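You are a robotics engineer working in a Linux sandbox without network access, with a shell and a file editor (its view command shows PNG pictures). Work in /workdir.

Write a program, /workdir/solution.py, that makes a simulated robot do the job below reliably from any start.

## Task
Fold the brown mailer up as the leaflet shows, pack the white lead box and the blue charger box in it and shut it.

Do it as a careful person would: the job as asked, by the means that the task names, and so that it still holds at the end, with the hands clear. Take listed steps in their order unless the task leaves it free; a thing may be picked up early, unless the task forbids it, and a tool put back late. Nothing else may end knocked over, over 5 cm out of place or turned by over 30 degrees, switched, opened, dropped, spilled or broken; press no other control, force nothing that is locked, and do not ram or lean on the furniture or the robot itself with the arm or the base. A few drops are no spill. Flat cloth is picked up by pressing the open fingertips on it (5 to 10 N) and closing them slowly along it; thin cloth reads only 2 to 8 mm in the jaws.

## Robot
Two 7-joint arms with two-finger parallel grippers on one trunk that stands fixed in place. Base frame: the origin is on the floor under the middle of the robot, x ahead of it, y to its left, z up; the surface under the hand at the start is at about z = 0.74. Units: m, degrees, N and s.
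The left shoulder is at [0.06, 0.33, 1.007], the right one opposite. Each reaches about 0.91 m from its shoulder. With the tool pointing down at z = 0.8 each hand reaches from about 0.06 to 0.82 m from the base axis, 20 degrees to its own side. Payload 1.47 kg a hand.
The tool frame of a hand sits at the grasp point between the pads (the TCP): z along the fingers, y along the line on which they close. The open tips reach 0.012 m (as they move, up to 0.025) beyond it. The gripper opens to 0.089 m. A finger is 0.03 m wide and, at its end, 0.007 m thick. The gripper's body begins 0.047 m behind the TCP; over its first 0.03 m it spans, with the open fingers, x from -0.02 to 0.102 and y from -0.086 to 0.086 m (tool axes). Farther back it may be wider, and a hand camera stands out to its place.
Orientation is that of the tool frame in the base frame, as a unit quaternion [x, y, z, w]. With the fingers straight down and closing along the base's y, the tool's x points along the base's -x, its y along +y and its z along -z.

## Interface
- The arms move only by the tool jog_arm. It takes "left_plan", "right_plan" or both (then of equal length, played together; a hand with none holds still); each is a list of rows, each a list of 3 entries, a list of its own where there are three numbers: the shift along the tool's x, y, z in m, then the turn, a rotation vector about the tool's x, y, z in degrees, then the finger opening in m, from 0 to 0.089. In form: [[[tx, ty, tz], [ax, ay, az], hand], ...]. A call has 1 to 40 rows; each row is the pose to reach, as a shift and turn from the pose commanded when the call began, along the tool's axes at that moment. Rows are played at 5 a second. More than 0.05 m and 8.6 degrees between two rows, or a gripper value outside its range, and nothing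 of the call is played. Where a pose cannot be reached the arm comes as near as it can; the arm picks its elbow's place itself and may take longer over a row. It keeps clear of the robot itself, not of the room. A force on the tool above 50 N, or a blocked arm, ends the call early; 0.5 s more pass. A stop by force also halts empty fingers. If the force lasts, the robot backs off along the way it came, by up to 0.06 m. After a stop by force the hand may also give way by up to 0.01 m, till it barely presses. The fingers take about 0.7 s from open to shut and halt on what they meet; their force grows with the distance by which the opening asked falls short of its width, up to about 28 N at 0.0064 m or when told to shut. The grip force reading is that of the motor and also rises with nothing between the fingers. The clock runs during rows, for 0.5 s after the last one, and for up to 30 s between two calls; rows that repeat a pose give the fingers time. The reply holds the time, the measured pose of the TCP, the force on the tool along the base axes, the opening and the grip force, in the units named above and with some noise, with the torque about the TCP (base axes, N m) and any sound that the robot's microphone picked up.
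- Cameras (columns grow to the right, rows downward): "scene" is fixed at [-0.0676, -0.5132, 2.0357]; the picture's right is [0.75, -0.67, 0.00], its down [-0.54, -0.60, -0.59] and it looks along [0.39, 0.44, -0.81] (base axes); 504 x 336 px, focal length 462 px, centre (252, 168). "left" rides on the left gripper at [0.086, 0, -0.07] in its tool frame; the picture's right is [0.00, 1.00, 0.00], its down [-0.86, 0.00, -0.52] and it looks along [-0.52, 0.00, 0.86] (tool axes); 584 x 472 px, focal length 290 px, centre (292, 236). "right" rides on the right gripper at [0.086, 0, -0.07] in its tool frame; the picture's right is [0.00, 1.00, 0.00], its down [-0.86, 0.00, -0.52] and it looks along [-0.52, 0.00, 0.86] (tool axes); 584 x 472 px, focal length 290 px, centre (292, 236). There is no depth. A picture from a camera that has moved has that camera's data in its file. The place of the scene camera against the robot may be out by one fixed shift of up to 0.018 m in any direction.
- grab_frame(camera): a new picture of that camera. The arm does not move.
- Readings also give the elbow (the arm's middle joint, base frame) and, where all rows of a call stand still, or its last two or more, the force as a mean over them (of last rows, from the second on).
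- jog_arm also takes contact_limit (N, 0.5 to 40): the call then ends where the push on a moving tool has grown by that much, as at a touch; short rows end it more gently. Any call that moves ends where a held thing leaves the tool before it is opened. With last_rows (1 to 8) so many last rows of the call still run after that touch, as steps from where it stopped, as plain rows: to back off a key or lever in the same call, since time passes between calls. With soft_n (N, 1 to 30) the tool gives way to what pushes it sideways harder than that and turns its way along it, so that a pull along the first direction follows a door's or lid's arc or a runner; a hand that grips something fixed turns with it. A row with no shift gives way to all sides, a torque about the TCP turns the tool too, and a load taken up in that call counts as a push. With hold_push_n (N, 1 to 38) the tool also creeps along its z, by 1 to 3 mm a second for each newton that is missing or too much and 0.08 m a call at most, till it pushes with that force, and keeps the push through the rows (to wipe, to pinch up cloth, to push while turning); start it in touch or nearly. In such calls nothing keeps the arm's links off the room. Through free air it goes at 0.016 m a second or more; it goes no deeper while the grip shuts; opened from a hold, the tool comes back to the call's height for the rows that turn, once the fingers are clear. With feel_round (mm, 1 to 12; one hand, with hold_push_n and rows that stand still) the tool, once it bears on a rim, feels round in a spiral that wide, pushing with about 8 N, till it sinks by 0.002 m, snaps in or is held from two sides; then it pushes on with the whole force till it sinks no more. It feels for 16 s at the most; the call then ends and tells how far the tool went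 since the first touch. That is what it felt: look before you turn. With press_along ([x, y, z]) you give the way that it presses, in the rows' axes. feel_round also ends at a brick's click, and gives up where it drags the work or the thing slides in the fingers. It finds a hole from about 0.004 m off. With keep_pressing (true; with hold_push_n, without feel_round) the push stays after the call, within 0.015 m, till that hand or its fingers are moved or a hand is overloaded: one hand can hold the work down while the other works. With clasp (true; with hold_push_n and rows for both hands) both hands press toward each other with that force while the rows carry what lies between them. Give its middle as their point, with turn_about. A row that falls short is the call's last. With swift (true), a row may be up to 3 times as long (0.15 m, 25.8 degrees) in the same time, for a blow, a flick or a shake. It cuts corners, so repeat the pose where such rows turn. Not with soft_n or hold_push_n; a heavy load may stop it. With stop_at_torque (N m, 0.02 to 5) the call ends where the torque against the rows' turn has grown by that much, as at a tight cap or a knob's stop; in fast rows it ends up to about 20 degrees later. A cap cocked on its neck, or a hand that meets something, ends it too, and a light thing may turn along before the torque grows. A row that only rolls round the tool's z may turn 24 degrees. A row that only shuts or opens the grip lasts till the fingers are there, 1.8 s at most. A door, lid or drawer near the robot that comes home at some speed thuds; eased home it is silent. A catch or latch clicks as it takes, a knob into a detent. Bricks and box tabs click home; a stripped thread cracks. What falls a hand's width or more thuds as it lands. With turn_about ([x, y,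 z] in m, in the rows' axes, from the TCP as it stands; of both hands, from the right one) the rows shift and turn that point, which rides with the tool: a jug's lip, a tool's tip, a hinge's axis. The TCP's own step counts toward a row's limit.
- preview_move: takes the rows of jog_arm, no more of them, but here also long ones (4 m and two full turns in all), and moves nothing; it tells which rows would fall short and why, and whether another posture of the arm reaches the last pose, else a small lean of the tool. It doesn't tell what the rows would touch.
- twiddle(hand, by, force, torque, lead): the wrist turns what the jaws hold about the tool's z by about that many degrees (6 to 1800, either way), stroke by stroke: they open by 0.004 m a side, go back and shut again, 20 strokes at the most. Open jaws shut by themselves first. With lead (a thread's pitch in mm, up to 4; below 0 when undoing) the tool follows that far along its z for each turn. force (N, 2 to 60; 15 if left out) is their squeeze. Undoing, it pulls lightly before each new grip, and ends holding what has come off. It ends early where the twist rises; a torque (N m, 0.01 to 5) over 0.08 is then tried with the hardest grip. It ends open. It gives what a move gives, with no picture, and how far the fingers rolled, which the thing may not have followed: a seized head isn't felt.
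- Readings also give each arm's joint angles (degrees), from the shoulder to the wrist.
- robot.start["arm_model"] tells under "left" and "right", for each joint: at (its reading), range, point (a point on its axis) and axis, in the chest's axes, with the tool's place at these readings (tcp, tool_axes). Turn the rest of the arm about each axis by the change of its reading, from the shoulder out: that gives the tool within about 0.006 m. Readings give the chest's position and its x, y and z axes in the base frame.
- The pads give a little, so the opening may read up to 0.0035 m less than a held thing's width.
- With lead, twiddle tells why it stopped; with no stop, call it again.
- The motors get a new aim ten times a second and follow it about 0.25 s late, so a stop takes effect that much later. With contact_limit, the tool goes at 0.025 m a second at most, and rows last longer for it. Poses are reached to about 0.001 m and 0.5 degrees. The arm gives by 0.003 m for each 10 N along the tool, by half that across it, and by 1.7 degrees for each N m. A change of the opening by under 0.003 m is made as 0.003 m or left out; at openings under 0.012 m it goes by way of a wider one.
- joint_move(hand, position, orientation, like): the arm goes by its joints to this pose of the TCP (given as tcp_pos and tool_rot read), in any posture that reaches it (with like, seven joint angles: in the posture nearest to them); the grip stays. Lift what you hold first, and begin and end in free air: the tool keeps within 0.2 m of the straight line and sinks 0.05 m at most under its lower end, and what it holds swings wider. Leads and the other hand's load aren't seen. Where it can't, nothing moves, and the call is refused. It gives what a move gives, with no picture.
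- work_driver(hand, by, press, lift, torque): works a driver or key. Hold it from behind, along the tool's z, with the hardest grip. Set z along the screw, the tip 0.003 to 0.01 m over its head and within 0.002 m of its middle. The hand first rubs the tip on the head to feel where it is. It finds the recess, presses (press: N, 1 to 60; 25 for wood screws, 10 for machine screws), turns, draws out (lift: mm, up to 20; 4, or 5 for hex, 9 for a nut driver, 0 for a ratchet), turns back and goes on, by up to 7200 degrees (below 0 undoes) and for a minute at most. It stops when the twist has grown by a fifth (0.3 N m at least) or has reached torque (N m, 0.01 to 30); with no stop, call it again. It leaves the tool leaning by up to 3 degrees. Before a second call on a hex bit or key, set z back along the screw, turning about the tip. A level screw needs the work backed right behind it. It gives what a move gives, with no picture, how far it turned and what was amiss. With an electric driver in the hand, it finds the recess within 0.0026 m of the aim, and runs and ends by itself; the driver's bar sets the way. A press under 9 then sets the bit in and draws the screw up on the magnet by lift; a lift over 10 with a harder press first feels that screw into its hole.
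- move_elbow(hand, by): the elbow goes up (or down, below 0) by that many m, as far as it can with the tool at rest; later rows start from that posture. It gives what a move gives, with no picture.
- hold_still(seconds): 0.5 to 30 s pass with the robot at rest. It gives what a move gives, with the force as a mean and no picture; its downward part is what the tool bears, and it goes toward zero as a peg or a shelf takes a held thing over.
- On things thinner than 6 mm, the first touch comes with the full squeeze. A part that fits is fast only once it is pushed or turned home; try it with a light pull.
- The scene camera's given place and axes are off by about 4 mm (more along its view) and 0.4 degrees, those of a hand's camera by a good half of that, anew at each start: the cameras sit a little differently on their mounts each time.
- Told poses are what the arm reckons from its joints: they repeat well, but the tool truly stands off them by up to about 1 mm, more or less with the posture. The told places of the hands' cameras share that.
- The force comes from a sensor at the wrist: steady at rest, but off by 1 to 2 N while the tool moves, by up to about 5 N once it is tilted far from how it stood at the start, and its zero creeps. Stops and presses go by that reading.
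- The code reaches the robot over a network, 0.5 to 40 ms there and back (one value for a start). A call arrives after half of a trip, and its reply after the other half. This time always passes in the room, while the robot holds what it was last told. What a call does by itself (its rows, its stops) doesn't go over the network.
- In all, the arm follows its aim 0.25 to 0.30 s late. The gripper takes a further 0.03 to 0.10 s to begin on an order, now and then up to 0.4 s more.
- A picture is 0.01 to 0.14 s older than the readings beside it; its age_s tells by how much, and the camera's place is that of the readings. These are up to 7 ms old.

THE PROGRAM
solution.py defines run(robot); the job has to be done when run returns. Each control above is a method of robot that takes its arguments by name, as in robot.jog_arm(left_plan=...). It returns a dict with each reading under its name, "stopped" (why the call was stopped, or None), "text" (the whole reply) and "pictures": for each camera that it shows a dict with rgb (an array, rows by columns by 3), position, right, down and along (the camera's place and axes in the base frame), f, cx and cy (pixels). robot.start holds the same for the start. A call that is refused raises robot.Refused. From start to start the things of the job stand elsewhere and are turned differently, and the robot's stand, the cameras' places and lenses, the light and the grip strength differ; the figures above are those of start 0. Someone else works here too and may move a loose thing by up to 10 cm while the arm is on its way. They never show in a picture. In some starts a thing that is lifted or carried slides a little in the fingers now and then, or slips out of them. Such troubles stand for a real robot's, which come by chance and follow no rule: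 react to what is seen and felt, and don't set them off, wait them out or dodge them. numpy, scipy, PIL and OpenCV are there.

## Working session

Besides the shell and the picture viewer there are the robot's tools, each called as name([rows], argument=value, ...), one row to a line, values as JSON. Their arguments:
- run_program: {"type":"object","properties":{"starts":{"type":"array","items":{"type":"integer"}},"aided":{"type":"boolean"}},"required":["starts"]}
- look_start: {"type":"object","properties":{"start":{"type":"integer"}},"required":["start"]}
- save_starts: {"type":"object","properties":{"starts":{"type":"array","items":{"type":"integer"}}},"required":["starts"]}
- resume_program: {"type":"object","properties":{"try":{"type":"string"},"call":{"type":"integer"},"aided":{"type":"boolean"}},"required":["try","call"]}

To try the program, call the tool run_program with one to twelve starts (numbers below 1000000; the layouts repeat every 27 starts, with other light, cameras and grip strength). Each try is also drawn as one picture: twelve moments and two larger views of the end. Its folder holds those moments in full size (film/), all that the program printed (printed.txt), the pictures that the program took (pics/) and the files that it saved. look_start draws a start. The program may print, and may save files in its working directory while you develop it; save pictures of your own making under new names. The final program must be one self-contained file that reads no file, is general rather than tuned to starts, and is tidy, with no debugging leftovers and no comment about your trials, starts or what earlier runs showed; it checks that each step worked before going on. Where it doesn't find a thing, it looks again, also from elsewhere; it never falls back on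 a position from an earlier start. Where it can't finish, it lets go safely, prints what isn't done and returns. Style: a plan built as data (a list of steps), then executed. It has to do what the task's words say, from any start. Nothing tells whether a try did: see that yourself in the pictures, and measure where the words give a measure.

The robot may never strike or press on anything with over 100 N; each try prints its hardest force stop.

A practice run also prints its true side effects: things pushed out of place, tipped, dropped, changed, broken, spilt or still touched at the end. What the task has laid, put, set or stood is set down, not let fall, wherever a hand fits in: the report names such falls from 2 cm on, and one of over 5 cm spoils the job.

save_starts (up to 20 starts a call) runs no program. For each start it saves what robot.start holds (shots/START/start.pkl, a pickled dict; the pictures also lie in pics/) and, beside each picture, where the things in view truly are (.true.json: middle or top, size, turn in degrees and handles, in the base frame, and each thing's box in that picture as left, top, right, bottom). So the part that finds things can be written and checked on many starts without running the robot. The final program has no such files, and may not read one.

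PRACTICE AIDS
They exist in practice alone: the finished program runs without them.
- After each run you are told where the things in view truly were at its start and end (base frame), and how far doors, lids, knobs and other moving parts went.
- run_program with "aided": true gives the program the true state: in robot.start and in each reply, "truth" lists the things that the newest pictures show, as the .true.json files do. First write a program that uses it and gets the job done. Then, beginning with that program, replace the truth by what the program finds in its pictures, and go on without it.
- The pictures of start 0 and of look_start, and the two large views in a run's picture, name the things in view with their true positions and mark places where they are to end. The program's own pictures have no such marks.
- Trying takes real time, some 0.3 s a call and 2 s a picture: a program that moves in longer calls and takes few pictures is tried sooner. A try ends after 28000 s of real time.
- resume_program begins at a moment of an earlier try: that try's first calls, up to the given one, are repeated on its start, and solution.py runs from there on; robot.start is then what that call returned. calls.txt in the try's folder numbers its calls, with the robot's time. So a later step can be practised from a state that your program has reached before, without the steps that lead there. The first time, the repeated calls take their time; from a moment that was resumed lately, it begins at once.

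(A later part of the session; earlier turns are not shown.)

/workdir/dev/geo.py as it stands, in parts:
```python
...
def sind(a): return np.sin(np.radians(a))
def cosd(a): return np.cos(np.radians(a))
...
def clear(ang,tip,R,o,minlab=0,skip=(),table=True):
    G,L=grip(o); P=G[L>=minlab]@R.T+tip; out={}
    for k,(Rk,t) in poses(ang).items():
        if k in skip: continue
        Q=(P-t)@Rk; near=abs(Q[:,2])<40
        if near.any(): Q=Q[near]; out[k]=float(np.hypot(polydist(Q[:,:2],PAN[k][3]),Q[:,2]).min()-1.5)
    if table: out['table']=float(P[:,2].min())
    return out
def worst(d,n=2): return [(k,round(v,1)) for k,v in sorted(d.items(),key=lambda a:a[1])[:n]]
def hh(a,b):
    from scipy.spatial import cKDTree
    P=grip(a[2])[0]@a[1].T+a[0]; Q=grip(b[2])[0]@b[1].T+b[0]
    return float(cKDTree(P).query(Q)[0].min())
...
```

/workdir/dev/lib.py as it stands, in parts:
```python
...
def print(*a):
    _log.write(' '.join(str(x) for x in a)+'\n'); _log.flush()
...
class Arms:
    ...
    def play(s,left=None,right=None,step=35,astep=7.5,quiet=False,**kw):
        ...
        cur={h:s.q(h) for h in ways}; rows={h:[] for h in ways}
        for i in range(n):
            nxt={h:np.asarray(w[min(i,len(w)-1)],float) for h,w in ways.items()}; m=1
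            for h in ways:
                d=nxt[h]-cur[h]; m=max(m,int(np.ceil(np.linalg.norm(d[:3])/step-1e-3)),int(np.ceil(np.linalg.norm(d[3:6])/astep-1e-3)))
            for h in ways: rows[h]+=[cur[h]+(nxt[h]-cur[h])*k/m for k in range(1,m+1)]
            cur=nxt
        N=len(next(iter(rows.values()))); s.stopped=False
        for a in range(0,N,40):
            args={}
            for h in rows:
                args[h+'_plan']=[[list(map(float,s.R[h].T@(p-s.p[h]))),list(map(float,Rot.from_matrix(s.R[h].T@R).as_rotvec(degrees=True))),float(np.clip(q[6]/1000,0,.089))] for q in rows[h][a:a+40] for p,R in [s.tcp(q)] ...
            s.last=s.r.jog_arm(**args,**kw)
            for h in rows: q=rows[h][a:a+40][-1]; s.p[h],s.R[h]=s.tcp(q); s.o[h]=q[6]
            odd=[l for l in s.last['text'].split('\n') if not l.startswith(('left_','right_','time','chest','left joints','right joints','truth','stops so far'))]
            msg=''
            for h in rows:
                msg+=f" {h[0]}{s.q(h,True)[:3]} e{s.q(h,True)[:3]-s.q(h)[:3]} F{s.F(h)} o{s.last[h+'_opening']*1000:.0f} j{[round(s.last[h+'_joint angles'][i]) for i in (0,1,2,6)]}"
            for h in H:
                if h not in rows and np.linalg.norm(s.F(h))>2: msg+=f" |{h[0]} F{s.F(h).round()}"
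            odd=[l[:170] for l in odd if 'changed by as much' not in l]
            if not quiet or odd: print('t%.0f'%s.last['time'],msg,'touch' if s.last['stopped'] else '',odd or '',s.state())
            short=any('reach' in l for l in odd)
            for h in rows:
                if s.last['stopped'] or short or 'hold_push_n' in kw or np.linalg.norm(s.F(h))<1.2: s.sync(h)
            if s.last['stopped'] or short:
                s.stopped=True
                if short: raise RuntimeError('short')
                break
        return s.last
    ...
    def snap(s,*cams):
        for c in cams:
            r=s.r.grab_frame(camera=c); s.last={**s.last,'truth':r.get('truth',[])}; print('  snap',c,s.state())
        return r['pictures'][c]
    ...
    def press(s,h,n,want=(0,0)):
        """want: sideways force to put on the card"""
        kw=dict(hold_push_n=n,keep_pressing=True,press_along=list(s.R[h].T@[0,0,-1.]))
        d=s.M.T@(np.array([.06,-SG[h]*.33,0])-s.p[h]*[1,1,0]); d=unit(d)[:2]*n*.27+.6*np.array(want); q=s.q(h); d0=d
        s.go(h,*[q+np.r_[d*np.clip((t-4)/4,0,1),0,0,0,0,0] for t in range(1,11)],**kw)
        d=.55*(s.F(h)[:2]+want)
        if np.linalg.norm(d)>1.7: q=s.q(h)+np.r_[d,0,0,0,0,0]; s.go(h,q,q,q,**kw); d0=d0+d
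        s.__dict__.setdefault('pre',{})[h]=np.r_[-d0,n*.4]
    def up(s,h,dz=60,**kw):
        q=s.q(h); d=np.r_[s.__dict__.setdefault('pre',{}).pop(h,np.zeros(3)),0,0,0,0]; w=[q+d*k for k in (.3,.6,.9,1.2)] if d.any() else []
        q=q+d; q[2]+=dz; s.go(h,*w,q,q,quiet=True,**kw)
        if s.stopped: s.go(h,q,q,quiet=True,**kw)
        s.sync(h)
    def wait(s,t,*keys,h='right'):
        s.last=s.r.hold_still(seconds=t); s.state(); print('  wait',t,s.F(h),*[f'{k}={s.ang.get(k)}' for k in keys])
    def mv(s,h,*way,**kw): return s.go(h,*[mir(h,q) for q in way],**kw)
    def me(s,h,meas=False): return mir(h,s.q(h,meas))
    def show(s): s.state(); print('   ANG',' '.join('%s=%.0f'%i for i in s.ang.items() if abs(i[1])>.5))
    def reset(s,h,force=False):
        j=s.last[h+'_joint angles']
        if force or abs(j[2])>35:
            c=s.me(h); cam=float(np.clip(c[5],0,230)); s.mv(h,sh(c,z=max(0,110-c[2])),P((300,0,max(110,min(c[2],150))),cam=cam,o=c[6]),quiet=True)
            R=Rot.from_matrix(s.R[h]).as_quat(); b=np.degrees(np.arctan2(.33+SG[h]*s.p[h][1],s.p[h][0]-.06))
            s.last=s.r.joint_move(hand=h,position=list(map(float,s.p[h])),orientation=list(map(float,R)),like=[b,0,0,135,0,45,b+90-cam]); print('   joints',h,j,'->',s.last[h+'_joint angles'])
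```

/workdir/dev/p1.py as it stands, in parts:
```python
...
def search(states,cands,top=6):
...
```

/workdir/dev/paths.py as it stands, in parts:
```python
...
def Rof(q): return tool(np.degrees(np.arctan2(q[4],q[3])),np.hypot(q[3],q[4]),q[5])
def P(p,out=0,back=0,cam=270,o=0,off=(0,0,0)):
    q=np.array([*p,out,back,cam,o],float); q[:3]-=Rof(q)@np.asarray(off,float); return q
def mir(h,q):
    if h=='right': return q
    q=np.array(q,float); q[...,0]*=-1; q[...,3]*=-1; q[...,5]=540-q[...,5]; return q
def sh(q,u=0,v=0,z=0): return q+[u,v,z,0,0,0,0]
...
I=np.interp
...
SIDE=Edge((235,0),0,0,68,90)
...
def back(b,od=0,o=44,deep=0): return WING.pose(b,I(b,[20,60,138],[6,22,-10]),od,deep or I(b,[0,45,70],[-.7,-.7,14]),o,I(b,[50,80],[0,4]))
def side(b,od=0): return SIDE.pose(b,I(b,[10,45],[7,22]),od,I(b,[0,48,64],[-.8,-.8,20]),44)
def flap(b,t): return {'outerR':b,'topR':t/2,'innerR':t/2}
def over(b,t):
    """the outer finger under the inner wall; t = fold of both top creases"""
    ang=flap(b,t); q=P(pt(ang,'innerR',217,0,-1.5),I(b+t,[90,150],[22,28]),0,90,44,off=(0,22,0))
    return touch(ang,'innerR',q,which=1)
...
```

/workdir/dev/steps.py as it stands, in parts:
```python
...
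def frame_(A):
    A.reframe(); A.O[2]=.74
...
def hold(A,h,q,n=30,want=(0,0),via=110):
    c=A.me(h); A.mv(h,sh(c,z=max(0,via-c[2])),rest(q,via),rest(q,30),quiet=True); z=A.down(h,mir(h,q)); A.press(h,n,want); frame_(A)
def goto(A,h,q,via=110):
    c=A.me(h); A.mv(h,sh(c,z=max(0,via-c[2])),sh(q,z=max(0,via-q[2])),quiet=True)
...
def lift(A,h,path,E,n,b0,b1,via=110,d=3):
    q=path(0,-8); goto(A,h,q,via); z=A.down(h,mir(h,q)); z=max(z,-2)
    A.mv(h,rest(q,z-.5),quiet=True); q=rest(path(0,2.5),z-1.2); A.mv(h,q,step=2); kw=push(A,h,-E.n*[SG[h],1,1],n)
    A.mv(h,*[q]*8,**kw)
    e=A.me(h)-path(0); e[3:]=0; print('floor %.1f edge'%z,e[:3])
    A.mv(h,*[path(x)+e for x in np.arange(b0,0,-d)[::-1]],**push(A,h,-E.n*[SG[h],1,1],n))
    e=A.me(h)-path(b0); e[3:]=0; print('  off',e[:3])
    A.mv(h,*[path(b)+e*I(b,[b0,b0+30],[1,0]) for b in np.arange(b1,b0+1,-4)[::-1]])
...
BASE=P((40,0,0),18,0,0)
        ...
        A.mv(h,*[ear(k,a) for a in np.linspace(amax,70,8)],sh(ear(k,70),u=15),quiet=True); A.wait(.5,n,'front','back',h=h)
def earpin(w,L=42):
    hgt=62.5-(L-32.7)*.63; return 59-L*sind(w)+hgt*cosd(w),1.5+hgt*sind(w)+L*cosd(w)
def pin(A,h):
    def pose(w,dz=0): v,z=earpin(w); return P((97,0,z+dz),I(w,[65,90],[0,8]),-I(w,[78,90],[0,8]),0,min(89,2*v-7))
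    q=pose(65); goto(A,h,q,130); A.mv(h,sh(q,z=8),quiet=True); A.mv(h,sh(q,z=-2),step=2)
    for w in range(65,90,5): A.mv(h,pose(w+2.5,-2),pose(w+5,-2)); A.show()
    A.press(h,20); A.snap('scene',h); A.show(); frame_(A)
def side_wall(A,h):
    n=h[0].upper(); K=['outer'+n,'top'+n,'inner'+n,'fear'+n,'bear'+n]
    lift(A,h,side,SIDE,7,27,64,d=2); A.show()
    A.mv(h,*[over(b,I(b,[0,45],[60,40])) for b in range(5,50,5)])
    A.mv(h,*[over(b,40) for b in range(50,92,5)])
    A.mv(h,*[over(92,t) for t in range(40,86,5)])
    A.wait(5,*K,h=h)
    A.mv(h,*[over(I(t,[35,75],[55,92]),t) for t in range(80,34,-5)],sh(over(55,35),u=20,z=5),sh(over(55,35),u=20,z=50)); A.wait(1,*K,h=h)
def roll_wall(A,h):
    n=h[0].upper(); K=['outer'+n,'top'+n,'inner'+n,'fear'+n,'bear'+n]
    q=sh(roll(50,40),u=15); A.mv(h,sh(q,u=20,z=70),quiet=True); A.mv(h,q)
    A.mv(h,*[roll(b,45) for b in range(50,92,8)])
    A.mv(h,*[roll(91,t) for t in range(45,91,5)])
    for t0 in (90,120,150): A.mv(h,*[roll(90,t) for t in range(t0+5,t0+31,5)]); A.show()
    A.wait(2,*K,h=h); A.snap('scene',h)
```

View /workdir/dev/m.png

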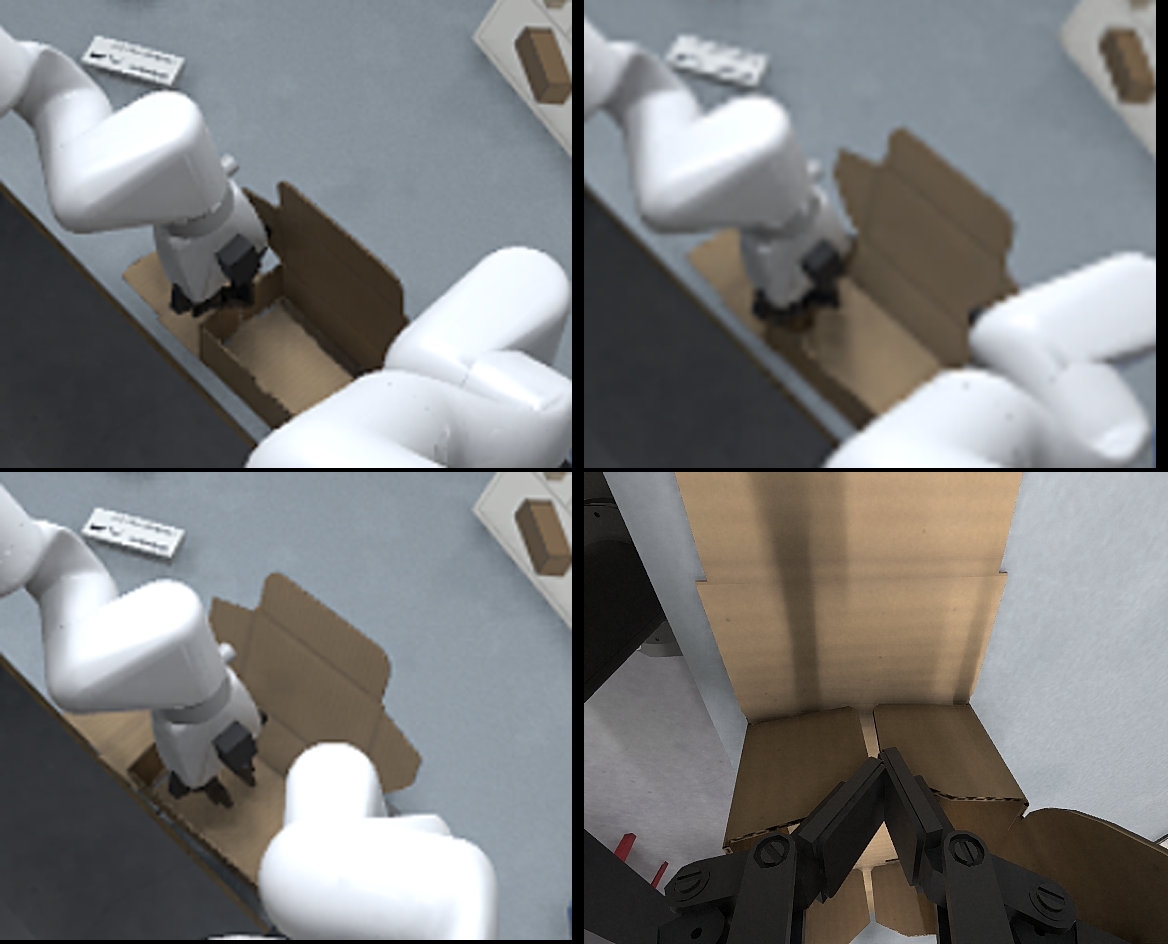

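```bash
cd /workdir/dev; python3 - <<'E'
s=open('paths.py').read()
s=s.replace("def flap(b,t): return {'outerR':b,'topR':t/2,'innerR':t/2}","def flap(b,t):\n    top=I(t,[0,40,110,150,180],[0,28,98,103,90]); return {'outerR':b,'topR':top,'innerR':t-top}")
s+='''def earpt(w,L=45,hgt=15): return 59+hgt*cosd(w)-L*sind(w),1.5+hgt*sind(w)+L*cosd(w)
def earhold(s,w,o):
    v,z=earpt(w); return P((I(w,[67,92],[98,96]),s*v,z),0,-13 if s>0 else 0,270,o)
'''
open('paths.py','w').write(s)
s=open('lib.py').read()
s=s.replace("""        for a in range(0,N,40):
            args={}""","""        a=0; again=0
        while a<N:
            args={}""")
s=s.replace("""            if s.last['stopped'] or short:
                s.stopped=True""","""            if s.last['stopped'] and 'held thing left' in s.last['text'] and again<5:
                import re
                again+=1; a+=max(0,int(re.search(r'stopped in row (\\d+)',s.last['text'])[1])-2); continue
            a+=40
            if s.last['stopped'] or short:
                s.stopped=True""")
open('lib.py','w').write(s)
s=open('steps.py').read()
s+='''def upright(A,h):
    for s in (-1,1):
        q=earhold(s,67,26); goto(A,h,q,90); A.mv(h,q,quiet=True); q=earhold(s,67,0); A.mv(h,q,q,q)
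        A.mv(h,*[earhold(s,w,0) for w in range(70,93,3)]); A.wait(2,'front','back',h=h)
        A.mv(h,*[earhold(s,w,0) for w in (88,84,80)],quiet=True); q=earhold(s,80,26); A.mv(h,q,q,quiet=True); A.wait(.5,'front','back',h=h)
    q=P((98,1,27),0,-7,270,26); A.mv(h,sh(A.me(h),z=8),q); q[6]=0; A.mv(h,q,q,q)
    A.mv(h,sh(q,u=-2,z=-16),step=2); A.show(); A.press(h,16); A.snap(h); A.show()
'''
s=s.replace("A.mv(h,*[over(92,t) for t in range(40,86,5)])","A.mv(h,*[over(92,t) for t in range(40,56,5)])").replace("[over(I(t,[35,75],[55,92]),t) for t in range(80,34,-5)]","[over(I(t,[30,55],[55,92]),t) for t in range(55,29,-4)]").replace("over(55,35)","over(55,30)")
open('steps.py','w').write(s)
E
cat > t1.py <<'E'
from paths import *
np.set_printoptions(precision=1,suppress=True,linewidth=200)
B={'front':70,'back':70,'fearR':88,'bearR':88,'fearL':86,'bearL':86,'lid':3}
Lq=mir('left',P((40,0,3),18,0,0)); LH=(Lq[:3],Rof(Lq),0)
def rep(n,ang,q): print(n,q,worst(clear({**B,**ang},q[:3],Rof(q),q[6]),3),round(hh((q[:3],Rof(q),q[6]),LH)))
for b,t in ((92,40),(92,55)): rep(('over',b,t),flap(b,t),over(b,t))
for s in (-1,1):
  for w,o in ((67,26),(92,0)): rep((s,w),{'front' if s<0 else 'back':w},earhold(s,w,o))
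rep('c',{'front':92,'back':92},P((96,1,11),0,-7,270,3))
E
python3 t1.py
cat > ex.py <<'E'
from steps import *
def run(robot):
    A=Arms(robot); A.snap('scene')
    frame_(A); hold(A,'left',BASE,20); A.reset('right'); side_wall(A,'right')
    A.up('left',100); hold(A,'right',P((20,0,0),5,0,180),20,via=150); A.reset('left',1); upright(A,'left'); A.up('right',150); frame_(A)
    roll_wall(A,'right')
E
```

```text
('over', 92, 40) [ 42.5   0.  118.3  26.2   0.   90.   44. ] [('innerR', -0.0), ('tuck', 18.0), ('lid', 24.9)] 37
('over', 92, 55) [ 33.1   0.  108.7  27.7   0.   90.   44. ] [('innerR', 0.0), ('tuck', 13.6), ('lid', 17.9)] 26
(-1, 67) [ 98.  -23.4  32.9   0.    0.  270.   26. ] [('fearR', 9.9), ('bearR', 20.6), ('front', 29.7)] 54
(-1, 92) [ 96.  -13.5  14.9   0.    0.  270.    0. ] [('fearR', -1.2), ('bearR', 6.2), ('base', 11.9)] 66
(1, 67) [ 98.   23.4  32.9   0.  -13.  270.   26. ] [('bearR', 9.9), ('fearR', 20.3), ('base', 26.5)] 54
(1, 92) [ 96.   13.5  14.9   0.  -13.  270.    0. ] [('bearR', -1.1), ('fearR', 3.1), ('lid', 3.8)] 66
c [ 96.   1.  11.   0.  -7. 270.   3.] [('bearR', -1.2), ('fearR', -1.2), ('lid', 5.4)] 66
```

```bash
cd /workdir/dev; sed -i "s/P((20,0,0),5,0,180)/P((35,0,0),8,-8,270)/" ex.py
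cat >> t1.py <<'E'
q=P((35,0,3),8,-8,270); Lq=mir('left',earhold(1,67,26)); LH=(Lq[:3],Rof(Lq),26); rep('hold',{'front':92,'back':92,**flap(55,30)},q)
E
python3 t1.py | tail -1
```

```text
hold [ 35.   0.   3.   8.  -8. 270.   0.] [('base', -1.3), ('table', 0.1), ('fearR', 1.9)] 34
```

resume_program(try="040_start0", call=112, aided=true)

```text
start 0: the program ran to its end; ended at 388 s after 58 calls; force stops 0; side effects: mailer left front ear is still touched; mailer right back ear is still touched; mailer left back ear is still touched; picture: runs/043_start0/film.png
truly, at the start (base frame, m): brown mailer middle [0.494, 0.072, 0.741], turned -79.0 degrees; white lead box middle [0.563, 0.469, 0.749], turned 119.0 degrees; brown mailer inside top [0.498, 0.073, 0.743], turned -79.0 degrees; blue charger box middle [0.595, -0.254, 0.751], turned 138.0 degrees; brown mailer left inner wall middle [0.455, 0.27, 0.741], turned to 0.0 degrees (shut 90.0, open 0.0); brown mailer left wall top middle [0.461, 0.236, 0.741], turned to 0.0 degrees (shut 90.0, open 0.0); brown mailer left outer wall middle [0.468, 0.2, 0.741], turned to -0.0 degrees (shut 90.0, open 0.0); brown mailer left back ear middle [0.559, 0.208, 0.741], turned to 0.0 degrees (shut 90.0, open 0.0); brown mailer left front ear middle [0.382, 0.173, 0.741], turned to -0.0 degrees (shut 90.0, open 0.0); brown mailer left lid wing middle [0.651, 0.216, 0.741], turned to 0.0 degrees (shut 90.0, open 0.0); brown mailer back wall middle [0.584, 0.09, 0.741], turned to -0.0 degrees (shut 90.0, open 0.0); brown mailer front wall middle [0.404, 0.054, 0.741], turned to 0.0 degrees (shut 90.0, open 0.0); brown mailer lid middle [0.672, 0.107, 0.741], turned to -0.0 degrees (shut 90.0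, open 0.0); brown mailer tuck flap middle [0.756, 0.124, 0.741], turned to -0.0 degrees (shut 90.0, open 0.0); brown mailer right back ear middle [0.606, -0.03, 0.741], turned to 0.0 degrees (shut 90.0, open 0.0); brown mailer right outer wall middle [0.519, -0.057, 0.741], turned to -0.0 degrees (shut 90.0, open 0.0)
truly, at the end (base frame, m): brown mailer middle [0.426, 0.017, 0.742], turned -89.0 degrees; white lead box middle [0.563, 0.469, 0.749], turned 119.0 degrees; brown mailer inside top [0.43, 0.017, 0.743], turned -89.0 degrees; blue charger box middle [0.595, -0.254, 0.751], turned 138.0 degrees; brown mailer left front ear middle [0.386, 0.112, 0.777], turned to 89.3 degrees (shut 90.0, open 0.0); brown mailer right front ear middle [0.388, -0.08, 0.777], turned to 85.9 degrees (shut 90.0, open 0.0); brown mailer left back ear middle [0.464, 0.113, 0.777], turned to 89.2 degrees (shut 90.0, open 0.0); brown mailer right back ear middle [0.467, -0.08, 0.777], turned to 84.8 degrees (shut 90.0, open 0.0); brown mailer left outer wall middle [0.424, 0.148, 0.742], turned to 0.0 degrees (shut 90.0, open 0.0); brown mailer right outer wall middle [0.428, -0.114, 0.742], turned to 0.0 degrees (shut 90.0, open 0.0); brown mailer left wall top middle [0.424, 0.184, 0.742], turned to -0.0 degrees (shut 90.0, open 0.0); brown mailer right wall top middle [0.428, -0.15, 0.742], turned to 10.2 degrees (shut 90.0, open 0.0); brown mailer right lid wing middle [0.508, -0.093, 0.862], turned to 1.3 degrees (shut 90.0, open 0.0); brown mailer right inner wall middle [0.429, -0.181, 0.758], turned to 17.8 degrees (shut 90.0, open 0.0); brown mailer left lid wing middle [0.506, 0.129, 0.862], turned to 0.0 degrees (shut 90.0, open 0.0); brown mailer front wall middle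 [0.361, 0.016, 0.773], turned to 79.3 degrees (shut 90.0, open 0.0)
truly, parts that move: brown mailer left inner wall turns from 90 (shut) to 0 (open) degrees: 0 at the start, 0 to 0 on the way, 0 at the end; brown mailer left wall top turns from 90 (shut) to 0 (open) degrees: 0 at the start, 0 to 0 on the way, -0 at the end; brown mailer left outer wall turns from 90 (shut) to 0 (open) degrees: -0 at the start, -0 to 0.1 on the way, 0 at the end; brown mailer left back ear turns from 90 (shut) to 0 (open) degrees: 0 at the start, 0 to 92.8 on the way, 89.2 at the end; brown mailer left front ear turns from 90 (shut) to 0 (open) degrees: -0 at the start, -0 to 92.8 on the way, 89.3 at the end; brown mailer left lid wing turns from 90 (shut) to 0 (open) degrees: 0 at the start, 0 to 0 on the way, 0 at the end; brown mailer back wall turns from 90 (shut) to 0 (open) degrees: -0 at the start, -0 to 78.1 on the way, 78.1 at the end; brown mailer front wall turns from 90 (shut) to 0 (open) degrees: 0 at the start, 0 to 79.3 on the way, 79.3 at the end
```

```bash
cd /workdir; dev/L | cut -c1-220
```

```text
/workdir/runs/043_start0/
  snap scene bearR=84 fearR=86 fearL=86 bearL=86 MOVED [-11. 424.] 1 tilt0
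frame [0.424, 0.011, 0.741] -89.0
t279  l[-39.5   0.    7.5] e[ 3.2  4.2 -0.5] F[ 2.5 -0.9 19.1] o0 j[8, 16, 26, 97]   front=69 back=64 lid=3
frame [0.424, 0.011, 0.741] -89.0
t288  r[210.8  -0.    3.4] e[ 0.1 -0.   0.9] F[ 2.2 -0.6  2.9] o45 j[9, 8, 9, 5] |l F[ 2. -1. 19.]   
t290  r[209.3   0.2   3. ] e[-1.5  0.2  0.6] F[ 6.8 -0.1  3.7] o46 j[9, 8, 9, 6] |l F[ 2. -1. 19.]   
floor 0.3 edge [-4.   0.2 -0.4]
t294  r[203.   -0.1  35.4] e[-0.1 -0.4 -1.4] F[ 6.3 -1.   1.4] o45 j[5, 3, 10, -10] |l F[ 2. -1. 19.]   innerR=12 topR=12
  off [-4.1 -0.1 -1.8]
t297  r[176.8   4.   60.6] e[6.5 4.  8.9] F[17.1 -3.3 20.3] o47 j[6, 0, 11, -16] |l F[-4. -0. 20.]   innerR=44 topR=9 MOVED [-7.  1.] 0 tilt0
   ANG innerR=44 wingR=1 topR=9 bearR=84 fearR=86 fearL=86 bearL=86 front=69 back=64 lid=3
t300  r[129.1  -0.8 109.4] e[-2.4 -0.8  0.5] F[ 0.3 -0.6  0.6] o44 j[8, -5, 14, -7] |l F[-4. -1. 20.]   innerR=18 MOVED [-7.  1.] 0 tilt0
t302  r[ 45.9  -0.2 119.3] e[-0.3 -0.2 -0.1] F[ 0.3 -0.9  0.7] o44 j[12, 0, 19, -2] |l F[-4. -1. 20.]    MOVED [-7.  1.] 0 tilt0
t304  r[ 33.2   0.6 108.7] e[0.1 0.6 0. ] F[ 0.1 -0.9  0.6] o44 j[13, 2, 20, -4] |l F[-4. -1. 20.]    MOVED [-7.  1.] 0 tilt0
  wait 5 [ 0.3 -0.5  0.4] outerR=-0.0 topR=10.2 innerR=17.8 fearR=85.7 bearR=83.5
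t312  r[143.4  -0.1 166.2] e[ 0.9 -0.1 -0.1] F[ 0.1 -0.6  0.2] o44 j[6, -12, 12, -3] |l F[-5. -1. 21.]    MOVED [-7.  1.] 0 tilt0
  wait 1 [ 0.2 -0.7  0.3] outerR=-0.0 topR=10.2 innerR=17.8 fearR=85.7 bearR=83.5
t327  r[34.6 -0.2  4.8] e[-3.5  4.1 -0.6] F[ 0.7 -0.4 20.2] o0 j[27, 17, 12, -137]    MOVED [-5.  2.] 0 tilt0
frame [0.426, 0.016, 0.741] -89.0
   joints left [7.9, 0.5, 24.4, 137.4, 26.1, 34.9, 102.8] -> [1.0, -12.9, 1.0, 147.3, 0.7, 45.7, 92.5]
t341  l[-95.5 -23.6  33.7] e[ 2.5 -0.1  0.8] F[ 3.5 -0.9  1.2] o3 j[35, 6, -2, -147] |r F[-0. -1. 20.]   fearL=90
t343  l[-94.8 -16.8  25.7] e[ 1.3 -3.1 10. ] F[ -3.9 -12.4  23.9] o3 j[34, 8, -2, -149] |r F[ 1.  3. 19.]   front=79
  wait 2 [ -3.9 -11.7  23.3] front=78.8 back=63.8
  wait 0.5 [ 0.1  0.5 -0.3] front=76.1 back=63.8
t353  l[-96.   22.3  33.1] e[ 2.  -1.2  0.2] F[ 2.9 -2.2  0.3] o3 j[32, 7, -2, -131] |r F[-0. -1. 20.]   bearL=89
t355  l[-94.8  17.   24.9] e[1.3 3.2 9.2] F[-1.6 -2.1 13.1] o3 j[34, 8, -4, -124] |r F[-0. -1. 20.]   back=74
  wait 2 [-1.3 -1.8 11.2] front=75.6 back=75.6
  wait 0.5 [-0.2  0.6 -0.6] front=75.6 back=74.5
t362  l[-97.8   0.6  26.4] e[ 0.2 -0.4 -0.6] F[-0.3  0.  -0.5] o26 j[30, 7, 1, -138] |r F[ 0. -2. 20.]   
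t363  l[-97.6   0.9  27.4] e[ 0.4 -0.1  0.4] F[ 1.9 -0.7 -0.5] o3 j[30, 7, 2, -139] |r F[-0. -1. 20.]   
t366  l[-92.6   1.5  24.3] e[ 3.4  0.5 13.3] F[ -1.4 -10.6  26.7] o3 j[30, 8, 2, -138] |r F[ 1.  2. 20.]   fearL=93 bearL=93 front=78 back=77
   ANG innerR=18 wingR=1 topR=10 bearR=84 fearR=85 fearL=93 bearL=93 front=78 back=77 lid=3
t368  l[-95.7   1.6  24.3] e[ 2.6  4.3 13.3] F[-0.  -2.  17.2] o3 j[30, 8, 2, -138] |r F[ 1.  1. 20.]   fearL=90 bearL=90
  snap left 
   ANG innerR=18 wingR=1 topR=10 bearR=84 fearR=85 fearL=90 bearL=90 front=78 back=77 lid=3
frame [0.426, 0.017, 0.741] -89.0
t375  r[196.9   0.8  89.6] e[ 0.9  0.6 -0.2] F[-0.  -0.5  0.1] o52 j[16, -10, 7, -156] |l F[ 0. -2. 16.]   
t377  r[104.9   0.8  95. ] e[-0.   0.3  0.5] F[ 0.2 -0.3  0.3] o52 j[22, -4, 11, -152] |l F[ 0. -1. 16.]   
t380  r[86.2 -0.4 72.5] e[ 0.5 -0.4  0.2] F[ 0.1 -0.4  0.6] o52 j[23, 3, 14, -128] |l F[ 0. -1. 16.]   
t382  r[83.7  0.  52.8] e[ 0.4  0.  -0.4] F[-0.  -0.3  0.4] o45 j[23, 6, 14, -125] |l F[ 0. -1. 15.]   
   ANG innerR=18 wingR=1 topR=10 bearR=84 fearR=85 fearL=89 bearL=89 front=79 back=78 lid=3
t384  r[84.6 -0.  38.3] e[-0.9 -0.  -0.2] F[-0.  -0.2  0.3] o27 j[24, 8, 13, -121] |l F[ 0. -1. 15.]   fearR=88 bearR=88
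   ANG innerR=18 wingR=1 topR=10 bearR=88 fearR=88 fearL=89 bearL=89 front=79 back=78 lid=3
t386  r[95.7  0.5 34.3] e[0.7 0.5 0.3] F[-0.  -0.5  0.1] o11 j[22, 8, 12, -123] |l F[ 0. -1. 15.]   fearR=86 bearR=85 front=79
   ANG innerR=18 wingR=1 topR=10 bearR=85 fearR=86 fearL=89 bearL=89 front=79 back=78 lid=3
  wait 2 [ 0.2 -0.   0.2] outerR=0.0 topR=10.2 innerR=17.8 fearR=85.9 bearR=84.8
  snap scene 
  snap right 
```

```bash
cd /workdir/dev; python3 - <<'E'
s=open('paths.py').read()
s=s.replace("def side(b,od=0): return SIDE.pose(b,I(b,[10,45],[7,22]),od,I(b,[0,48,64],[-.8,-.8,20]),44)","def side(b,od=0,deep=-.8): return SIDE.pose(b,I(b,[10,45],[7,22]),od,deep,44)")
open('paths.py','w').write(s)
s=open('steps.py').read()
s=s.replace("""    lift(A,h,side,SIDE,7,27,64,d=2); A.show()
""","""    lift(A,h,side,SIDE,7,27,55,d=2); A.wait(3,*K,h=h)
    A.mv(h,*[side(b) for b in range(50,19,-5)],side(20,-8),side(20,-8,16)); A.wait(.5,*K,h=h)
    A.mv(h,*[side(b,0,16) for b in range(20,66,5)]); A.show()
""")
open('steps.py','w').write(s)
E
cat > ex.py <<'E'
from steps import *
def run(robot):
    A=Arms(robot); A.snap('scene')
    frame_(A); hold(A,'left',BASE,20); A.reset('right'); side_wall(A,'right'); frame_(A)
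    roll_wall(A,'right')
E
```

```text
(no output)
```

resume_program(try="040_start0", call=112, aided=true)

```text
start 0: the program ran to its end; ended at 341 s after 33 calls; force stops 0; side effects: mailer is still touched; mailer right side is still touched; mailer right inner is still touched; picture: runs/044_start0/film.png
truly, at the start (base frame, m): brown mailer middle [0.494, 0.072, 0.741], turned -79.0 degrees; white lead box middle [0.563, 0.469, 0.749], turned 119.0 degrees; brown mailer inside top [0.498, 0.073, 0.743], turned -79.0 degrees; blue charger box middle [0.595, -0.254, 0.751], turned 138.0 degrees; brown mailer left inner wall middle [0.455, 0.27, 0.741], turned to 0.0 degrees (shut 90.0, open 0.0); brown mailer left wall top middle [0.461, 0.236, 0.741], turned to 0.0 degrees (shut 90.0, open 0.0); brown mailer left outer wall middle [0.468, 0.2, 0.741], turned to -0.0 degrees (shut 90.0, open 0.0); brown mailer left back ear middle [0.559, 0.208, 0.741], turned to 0.0 degrees (shut 90.0, open 0.0); brown mailer left front ear middle [0.382, 0.173, 0.741], turned to -0.0 degrees (shut 90.0, open 0.0); brown mailer left lid wing middle [0.651, 0.216, 0.741], turned to 0.0 degrees (shut 90.0, open 0.0); brown mailer back wall middle [0.584, 0.09, 0.741], turned to -0.0 degrees (shut 90.0, open 0.0); brown mailer front wall middle [0.404, 0.054, 0.741], turned to 0.0 degrees (shut 90.0, open 0.0); brown mailer lid middle [0.672, 0.107, 0.741], turned to -0.0 degrees (shut 90.0, open 0.0); brown mailer tuck flap middle [0.756, 0.124, 0.741], turned to -0.0 degrees (shut 90.0, open 0.0); brown mailer right back ear middle [0.606, -0.03, 0.741], turned to 0.0 degrees (shut 90.0, open 0.0); brown mailer right outer wall middle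 [0.519, -0.057, 0.741], turned to -0.0 degrees (shut 90.0, open 0.0)
truly, at the end (base frame, m): brown mailer middle [0.424, 0.012, 0.741], turned -89.0 degrees; white lead box middle [0.563, 0.469, 0.749], turned 119.0 degrees; blue charger box middle [0.595, -0.254, 0.751], turned 138.0 degrees; brown mailer right wall top middle [0.425, -0.087, 0.809], turned to 39.4 degrees (shut 90.0, open 0.0); brown mailer right inner wall middle [0.424, -0.054, 0.802], turned to 71.5 degrees (shut 90.0, open 0.0); brown mailer right outer wall middle [0.425, -0.088, 0.774], turned to 87.9 degrees (shut 90.0, open 0.0); brown mailer right front ear middle [0.379, -0.084, 0.78], turned to 89.1 degrees (shut 90.0, open 0.0); brown mailer left front ear middle [0.377, 0.108, 0.78], turned to 86.4 degrees (shut 90.0, open 0.0); brown mailer left back ear middle [0.473, 0.109, 0.781], turned to 86.0 degrees (shut 90.0, open 0.0); brown mailer front wall middle [0.353, 0.011, 0.772], turned to 69.1 degrees (shut 90.0, open 0.0); brown mailer back wall middle [0.498, 0.013, 0.77], turned to 61.9 degrees (shut 90.0, open 0.0); brown mailer left outer wall middle [0.422, 0.143, 0.742], turned to 0.0 degrees (shut 90.0, open 0.0); brown mailer left wall top middle [0.421, 0.179, 0.742], turned to -0.0 degrees (shut 90.0, open 0.0); brown mailer right lid wing middle [0.539, -0.098, 0.852], turned to 1.4 degrees (shut 90.0, open 0.0); brown mailer lid middle [0.537, 0.013, 0.851], turned to 3.1 degrees (shut 90.0, open 0.0); brown mailer left lid wing middle [0.536, 0.125, 0.851], turned to 0.0 degrees (shut 90.0, open 0.0)
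truly, parts that move: brown mailer left inner wall turns from 90 (shut) to 0 (open) degrees: 0 at the start, 0 to 0 on the way, 0 at the end; brown mailer left wall top turns from 90 (shut) to 0 (open) degrees: 0 at the start, 0 to 0 on the way, -0 at the end; brown mailer left outer wall turns from 90 (shut) to 0 (open) degrees: -0 at the start, -0 to -0 on the way, 0 at the end; brown mailer left back ear turns from 90 (shut) to 0 (open) degrees: 0 at the start, 0 to 86 on the way, 86 at the end; brown mailer left front ear turns from 90 (shut) to 0 (open) degrees: -0 at the start, -0 to 86.4 on the way, 86.4 at the end; brown mailer left lid wing turns from 90 (shut) to 0 (open) degrees: 0 at the start, 0 to 0 on the way, 0 at the end; brown mailer back wall turns from 90 (shut) to 0 (open) degrees: -0 at the start, -0 to 63.8 on the way, 61.9 at the end; brown mailer front wall turns from 90 (shut) to 0 (open) degrees: 0 at the start, 0 to 69.6 on the way, 69.1 at the end
```

```bash
cd /workdir; dev/L | cut -c1-220
```

```text
/workdir/runs/044_start0/
  snap scene bearR=84 fearR=86 fearL=86 bearL=86 MOVED [-11. 424.] 1 tilt0
frame [0.424, 0.011, 0.741] -89.0
t279  l[-39.7   0.5   7.5] e[ 3.3  4.2 -0.5] F[ 1.4 -0.2 18.7] o0 j[7, 16, 27, 97]   front=69 back=64 lid=3
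frame [0.424, 0.011, 0.741] -89.0
t288  r[211.8   0.2   3.3] e[1.  0.2 1.1] F[ 2.2 -0.3  3. ] o45 j[8, 8, 9, 4] |l F[ 1. -0. 19.]   
t291  r[209.4   0.2   3.1] e[-1.4  0.2  0.9] F[ 6.8 -0.4  3.9] o46 j[9, 8, 9, 5] |l F[ 1. -0. 19.]   
floor -0.1 edge [-3.9  0.2 -0.4]
t294  r[202.9  -0.1  35.8] e[-0.3 -0.3 -1. ] F[ 6.1 -0.6  1.4] o45 j[5, 3, 10, -10] |l F[-0. -1. 20.]   innerR=12 topR=12
  off [-4.2 -0.1 -1.4]
t296  r[185.4  -0.1  65.2] e[-1.4 -0.  -0.1] F[ 3.7 -1.5  2.2] o45 j[4, -1, 10, -19] |l F[-0. -1. 20.]   innerR=16 topR=33 outerR=2
  wait 3 [ 3.2 -0.5  1.8] outerR=2.2 topR=33.3 innerR=16.0 fearR=85.8 bearR=83.5
t302  r[210.4   0.4  15.1] e[-3.8  0.4  0.4] F[ 0.1 -0.2  0.3] o44 j[6, 6, 10, -8] |l F[-0. -1. 19.]   innerR=4 topR=14 outerR=0
  wait 0.5 [-0.  -0.7  0.5] outerR=0.1 topR=14.5 innerR=3.8 fearR=85.8 bearR=83.5
t305  r[172.2   0.4  55.7] e[ 1.5  0.4 -0.2] F[ 1.9 -0.7  0.8] o44 j[4, 1, 13, -18] |l F[-0. -1. 20.]   innerR=14 topR=32 outerR=10
   ANG innerR=14 wingR=1 topR=32 bearR=84 fearR=86 outerR=10 fearL=86 bearL=86 front=69 back=64 lid=3
t309  r[132.1   0.9 108.1] e[ 0.6  0.9 -0.8] F[ 1.6 -1.   1.1] o44 j[6, -5, 15, -7] |l F[-0. -1. 20.]   innerR=11 topR=27 outerR=44
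t311  r[ 46.8   0.6 118.2] e[ 0.6  0.6 -1.2] F[ 1.1 -1.4  2. ] o44 j[11, 0, 20, -1] |l F[ 0. -1. 20.]   outerR=90 bearR=92 fearR=92
t312  r[ 34.7   1.2 108.7] e[1.6 1.2 0. ] F[0.5 0.1 2.8] o44 j[12, 2, 21, -3] |l F[-0. -1. 20.]   innerR=16 topR=35 outerR=93 bearR=100 fearR=101
  wait 5 [ 0.4 -0.6  2.7] outerR=93.6 topR=35.5 innerR=15.5 fearR=101.9 bearR=101.1
t320  r[143.6   0.3 164.3] e[ 1.2  0.3 -2.1] F[ 0.3 -0.5  0.5] o44 j[4, -12, 13, -3] |l F[-0. -1. 20.]   innerR=5 topR=18 fearR=86
  wait 1 [ 0.2 -0.6  0.4] outerR=93.6 topR=18.2 innerR=5.0 fearR=85.9 bearR=101.1
frame [0.424, 0.012, 0.741] -89.0
t329  r[195.9   0.3  90. ] e[-0.1  0.1  0.2] F[-0.3 -0.5  0.2] o50 j[22, -11, 0, -155] |l F[-0. -1. 20.]   outerR=52 bearR=84
t330  r[104.8   0.8  94.7] e[-0.1  0.2  0.2] F[ 1.9 -0.4  0.3] o50 j[29, -5, 4, -151] |l F[-0. -1. 20.]   innerR=8 topR=25 outerR=94 fearR=103 bearR=101
t333  r[84.5  0.6 74.8] e[-1.3  0.5  2.5] F[-0.3 -1.   5.6] o51 j[29, 2, 8, -130] |l F[-0. -1. 20.]   topR=52 innerR=27 outerR=98 fearR=117 bearR=113
t335  r[78.4  3.  61.1] e[-4.9  3.   7.9] F[-2.6  0.9 11.9] o50 j[29, 4, 8, -125] |l F[-0. -1. 20.]   topR=42 innerR=57 outerR=89 fearR=93 bearR=101 back=61
   ANG innerR=57 wingR=1 topR=42 bearR=101 fearR=93 outerR=89 fearL=86 bearL=86 front=69 back=61 lid=3
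t337  r[79.4  4.5 55.6] e[-6.   4.5 17.1] F[ 1.  -2.3 27.8] o44 j[29, 5, 8, -124] |l F[-0. -0. 19.]   topR=9 innerR=96 outerR=92 fearR=95
   ANG innerR=96 wingR=1 topR=9 bearR=100 fearR=95 outerR=92 fearL=86 bearL=86 front=69 back=62 lid=3
t339  r[91.6  3.3 42.1] e[-3.4  3.3  8.1] F[ 0.8 -0.  14.9] o34 j[28, 6, 7, -124] |l F[-0. -1. 20.]   topR=39 innerR=72 outerR=89 fearR=91 bearR=92
   ANG innerR=72 wingR=1 topR=39 bearR=92 fearR=91 outerR=89 fearL=86 bearL=86 front=69 back=62 lid=3
  wait 2 [ 0.8  0.4 13.9] outerR=87.9 topR=39.4 innerR=71.5 fearR=89.1 bearR=89.9
  snap scene 
  snap right 
```

```bash
cd /workdir/dev; python3 - <<'E'
s=open('steps.py').read()
a=s.index('def earpin'); b=s.index('def side_wall')
s=s[:a]+'''def pin(A,h,reps=2,n=24):
    for i in range(reps):
        q=P((100,0,78),0,0,0,89)
        if i==0: goto(A,h,q,130)
        A.mv(h,q,q,quiet=True); A.mv(h,sh(q,z=-16),step=2,contact_limit=3); z=A.me(h)[2]
        A.mv(h,*[P((100,0,z-I(t,[0,3,8,14],[0,5,7,11])),0,0,0,I(t,[3,14],[89,50])) for t in range(1,15)]); A.wait(1,'front','back','lid',h=h)
        if i<reps-1: A.mv(h,P((100,0,70),0,0,0,66),P((100,0,78),0,0,0,89)); A.show()
def clamp(A,h):
    q=P((98,1,22),0,-7,270,26); goto(A,h,q,110); A.mv(h,q,q,quiet=True); q[6]=0; A.mv(h,q,q,q); A.show()
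'''+s[b:]
a=s.index('def upright'); s=s[:a]
open('steps.py','w').write(s)
E
cat > ex.py <<'E'
from steps import *
def run(robot):
    A=Arms(robot); A.snap('scene')
    frame_(A); A.reset('left',1); A.reset('right'); pin(A,'right'); A.snap('right'); frame_(A); clamp(A,'left'); A.up('right',60); A.snap('left'); A.show()
    A.reset('right'); side_wall(A,'right'); frame_(A)
    roll_wall(A,'right')
E
```

```text
(no output)
```

resume_program(try="040_start0", call=112, aided=true)

```text
start 0: the program ran to its end; ended at 365 s after 47 calls; force stops 0; side effects: mailer left front ear is still touched; mailer right back ear is still touched; mailer left back ear is still touched; picture: runs/045_start0/film.png
truly, at the start (base frame, m): brown mailer middle [0.494, 0.072, 0.741], turned -79.0 degrees; white lead box middle [0.563, 0.469, 0.749], turned 119.0 degrees; brown mailer inside top [0.498, 0.073, 0.743], turned -79.0 degrees; blue charger box middle [0.595, -0.254, 0.751], turned 138.0 degrees; brown mailer left inner wall middle [0.455, 0.27, 0.741], turned to 0.0 degrees (shut 90.0, open 0.0); brown mailer left wall top middle [0.461, 0.236, 0.741], turned to 0.0 degrees (shut 90.0, open 0.0); brown mailer left outer wall middle [0.468, 0.2, 0.741], turned to -0.0 degrees (shut 90.0, open 0.0); brown mailer left back ear middle [0.559, 0.208, 0.741], turned to 0.0 degrees (shut 90.0, open 0.0); brown mailer left front ear middle [0.382, 0.173, 0.741], turned to -0.0 degrees (shut 90.0, open 0.0); brown mailer left lid wing middle [0.651, 0.216, 0.741], turned to 0.0 degrees (shut 90.0, open 0.0); brown mailer back wall middle [0.584, 0.09, 0.741], turned to -0.0 degrees (shut 90.0, open 0.0); brown mailer front wall middle [0.404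, 0.054, 0.741], turned to 0.0 degrees (shut 90.0, open 0.0); brown mailer lid middle [0.672, 0.107, 0.741], turned to -0.0 degrees (shut 90.0, open 0.0); brown mailer tuck flap middle [0.756, 0.124, 0.741], turned to -0.0 degrees (shut 90.0, open 0.0); brown mailer right back ear middle [0.606, -0.03, 0.741], turned to 0.0 degrees (shut 90.0, open 0.0); brown mailer right outer wall middle [0.519, -0.057, 0.741], turned to -0.0 degrees (shut 90.0, open 0.0)
truly, at the end (base frame, m): brown mailer middle [0.423, 0.015, 0.742], turned -89.0 degrees; white lead box middle [0.563, 0.469, 0.749], turned 119.0 degrees; brown mailer inside top [0.427, 0.015, 0.743], turned -89.0 degrees; blue charger box middle [0.595, -0.254, 0.751], turned 138.0 degrees; brown mailer left back ear middle [0.456, 0.11, 0.774], turned to 90.3 degrees (shut 90.0, open 0.0); brown mailer left front ear middle [0.381, 0.109, 0.778], turned to 90.4 degrees (shut 90.0, open 0.0); brown mailer right front ear middle [0.384, -0.082, 0.778], turned to 85.9 degrees (shut 90.0, open 0.0); brown mailer right back ear middle [0.459, -0.081, 0.774], turned to 85.2 degrees (shut 90.0, open 0.0); brown mailer left outer wall middle [0.421, 0.146, 0.742], turned to 0.2 degrees (shut 90.0, open 0.0); brown mailer right outer wall middle [0.425, -0.116, 0.742], turned to 0.1 degrees (shut 90.0, open 0.0); brown mailer left wall top middle [0.42, 0.182, 0.742], turned to -0.0 degrees (shut 90.0, open 0.0); brown mailer right wall top middle [0.425, -0.152, 0.742], turned to 0.0 degrees (shut 90.0, open 0.0); brown mailer right lid wing middle [0.492, -0.095, 0.864], turned to -1.2 degrees (shut 90.0, open 0.0); brown mailer left lid wing middle [0.489, 0.127, 0.864], turned to 0.0 degrees (shut 90.0, open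 0.0); brown mailer back wall middle [0.484, 0.016, 0.774], turned to 86.4 degrees (shut 90.0, open 0.0); brown mailer front wall middle [0.356, 0.014, 0.773], turned to 76.7 degrees (shut 90.0, open 0.0)
truly, parts that move: brown mailer left inner wall turns from 90 (shut) to 0 (open) degrees: 0 at the start, 0 to 0 on the way, 0 at the end; brown mailer left wall top turns from 90 (shut) to 0 (open) degrees: 0 at the start, 0 to 0 on the way, -0 at the end; brown mailer left outer wall turns from 90 (shut) to 0 (open) degrees: -0 at the start, -0 to 0.3 on the way, 0.2 at the end; brown mailer left back ear turns from 90 (shut) to 0 (open) degrees: 0 at the start, 0 to 94.1 on the way, 90.3 at the end; brown mailer left front ear turns from 90 (shut) to 0 (open) degrees: -0 at the start, -0 to 94.2 on the way, 90.4 at the end; brown mailer left lid wing turns from 90 (shut) to 0 (open) degrees: 0 at the start, 0 to 0 on the way, 0 at the end; brown mailer back wall turns from 90 (shut) to 0 (open) degrees: -0 at the start, -0 to 86.8 on the way, 86.4 at the end; brown mailer front wall turns from 90 (shut) to 0 (open) degrees: 0 at the start, 0 to 88.1 on the way, 76.7 at the end
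```

```bash
cd /workdir; dev/L | cut -c1-220
```

```text
/workdir/runs/045_start0/
  snap scene bearR=84 fearR=86 fearL=86 bearL=86 MOVED [-11. 424.] 1 tilt0
frame [0.424, 0.011, 0.741] -89.0
   joints left [7.8, -14.6, -4.7, 146.7, -1.7, 47.6, -134.7] -> [7.9, -14.6, -5.0, 146.7, -1.3, 48.0, -135.2]
t273  r[99.9  0.6 69.1] e[-0.1  0.6  7.1] F[ 0.1 -0.6  1.5] o89 j[6, 8, 28, 127] touch  front=70 back=64 lid=3
t284  r[99.4  1.6 61.5] e[-0.6  1.6  3.4] F[ 0.5 -0.6  7.4] o49 j[6, 8, 28, 127]   back=83 front=88 lid=-0
  wait 1 [ 0.6 -0.4  7.4] front=88.1 back=82.7 lid=-0.4
t286  r[99.8  0.  77.5] e[-0.2  0.  -0.5] F[-0.2 -0.1  0.2] o89 j[6, 8, 28, 127]   front=76 back=73 lid=2
   ANG bearR=84 fearR=85 fearL=86 bearL=86 front=76 back=73 lid=2
t289  r[100.1   0.   68.3] e[0.1 0.  6.3] F[-0.1 -0.5  1. ] o89 j[6, 8, 27, 127] touch  
t294  r[98.8  2.9 63. ] e[-1.2  2.9  5.7] F[ 1.8 -0.5 10.6] o50 j[6, 8, 27, 127]   back=87 lid=-9
  wait 1 [ 1.5 -0.6 10.6] front=77.0 back=86.7 lid=-8.6
  snap right 
frame [0.424, 0.011, 0.741] -89.0
t301  l[-96.9   1.1  22.6] e[1.1 0.1 0.6] F[ 3.2  0.9 -0.3] o3 j[23, 8, 8, -136] |r F[-0. -1. 10.]   bearL=88
   ANG wingR=-1 bearR=85 fearR=86 fearL=88 bearL=88 front=77 back=87 lid=-9
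  snap left fearL=89 lid=-2 MOVED [-3.  0.] 1 tilt0
   ANG wingR=-1 bearR=84 fearR=86 fearL=89 bearL=89 front=77 back=87 lid=-2
t311  r[212.   -0.    3.7] e[ 1.3 -0.   1.1] F[ 2.6 -1.1  4.2] o44 j[4, 8, 13, 4]   bearL=90 MOVED [-4. -1.] 0 tilt0
t314  r[205.5  -0.5   3.6] e[-5.3 -0.5  1. ] F[ 4.7 -0.5  4.1] o44 j[5, 8, 13, 5] |l F[-2.  0. -0.]    MOVED [-5. -1.] 0 tilt0
floor 0.3 edge [-7.8 -0.5  0.1]
t317  r[194.9  -1.1  35. ] e[-4.5 -0.6 -2.4] F[ 6.4 -0.5  1.5] o44 j[2, 3, 15, -7] |l F[-6.  1.  0.]   bearL=94 fearL=94 innerR=10 topR=10 outerR=2 MOVED [-10.  -1.] 0 tilt0
  off [-12.3  -1.1  -2.3]
t319  r[185.9   0.1  65.5] e[-0.5  0.1  0.4] F[ 4.6 -0.9  1.8] o44 j[0, -1, 14, -19] |l F[-4.  1.  0.]   innerR=14 topR=14 outerR=11 MOVED [-9.  0.] 0 tilt0
  wait 3 [ 4.8 -1.1  1.8] outerR=11.3 topR=14.4 innerR=13.8 fearR=85.6 bearR=83.9
t325  r[211.7   1.1  16. ] e[-2.5  1.1  1.3] F[ 0.2 -0.3  0.4] o43 j[2, 6, 14, -7]   bearL=90 fearL=90 innerR=0 topR=0 outerR=0 MOVED [-4. -1.] 0 tilt0
  wait 0.5 [ 0.1 -0.4  0.4] outerR=0.1 topR=0.0 innerR=0.3 fearR=85.6 bearR=83.9
t328  r[170.7  -0.1  55.7] e[ 0.  -0.1 -0.2] F[ 0.2 -0.7  0.4] o43 j[0, 1, 17, -18]    MOVED [-4. -1.] 0 tilt0
   ANG wingR=-1 bearR=84 fearR=86 fearL=90 bearL=90 front=77 back=86 lid=-2
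t331  r[131.1   0.2 108.5] e[-0.4  0.2 -0.4] F[ 0.3 -0.6  0.2] o43 j[2, -5, 19, -7]    MOVED [-4. -1.] 0 tilt0
t333  r[ 46.   -0.1 120. ] e[-0.2 -0.1  0.6] F[ 0.1 -0.7  0.5] o43 j[7, 0, 24, -1]    MOVED [-4. -1.] 0 tilt0
t335  r[ 33.3   0.5 108.2] e[ 0.2  0.5 -0.5] F[ 0.2 -0.7  0.5] o43 j[8, 2, 25, -3]    MOVED [-4. -1.] 0 tilt0
  wait 5 [ 0.3 -0.8  0.8] outerR=0.1 topR=0.0 innerR=0.3 fearR=85.6 bearR=83.9
t343  r[143.6  -0.7 165.3] e[ 1.2 -0.7 -1. ] F[ 0.2 -0.8  0.6] o43 j[1, -13, 17, -5]    MOVED [-4. -1.] 0 tilt0
  wait 1 [ 0.1 -0.6  0.3] outerR=0.1 topR=0.0 innerR=0.3 fearR=85.6 bearR=83.9
frame [0.423, 0.015, 0.742] -89.0
t351  r[195.5  -1.1  88.9] e[-0.5 -1.3 -0.9] F[ 0.1 -0.5  0.4] o52 j[20, -11, 3, -155]   
t353  r[105.2   1.6  94.9] e[0.3 1.  0.4] F[ 0.1 -0.6  0.2] o52 j[26, -5, 7, -151]   
t356  r[85.4  0.3 72.6] e[-0.4  0.2  0.3] F[-0.  -0.4  0.3] o52 j[26, 2, 11, -129]   
t358  r[84.  -0.2 53.2] e[ 0.7 -0.2  0. ] F[ 0.1 -0.5  0.4] o45 j[27, 5, 10, -124]   
   ANG wingR=-1 bearR=84 fearR=86 fearL=90 bearL=90 front=77 back=86 lid=-1
t360  r[85.2 -0.1 38.2] e[-0.2 -0.1 -0.3] F[ 0.3 -0.2  0.1] o27 j[27, 7, 10, -122]   bearR=87
   ANG wingR=-1 bearR=87 fearR=87 fearL=90 bearL=90 front=77 back=86 lid=-1
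t362  r[95.3  0.1 34.4] e[0.3 0.1 0.4] F[-0.  -0.5  0.5] o11 j[26, 7, 10, -124]   bearR=85
   ANG wingR=-1 bearR=85 fearR=86 fearL=90 bearL=90 front=77 back=86 lid=-1
  wait 2 [-0.  -0.2  0.2] outerR=0.1 topR=0.0 innerR=0.3 fearR=85.9 bearR=85.2
  snap scene 
  snap right 
```

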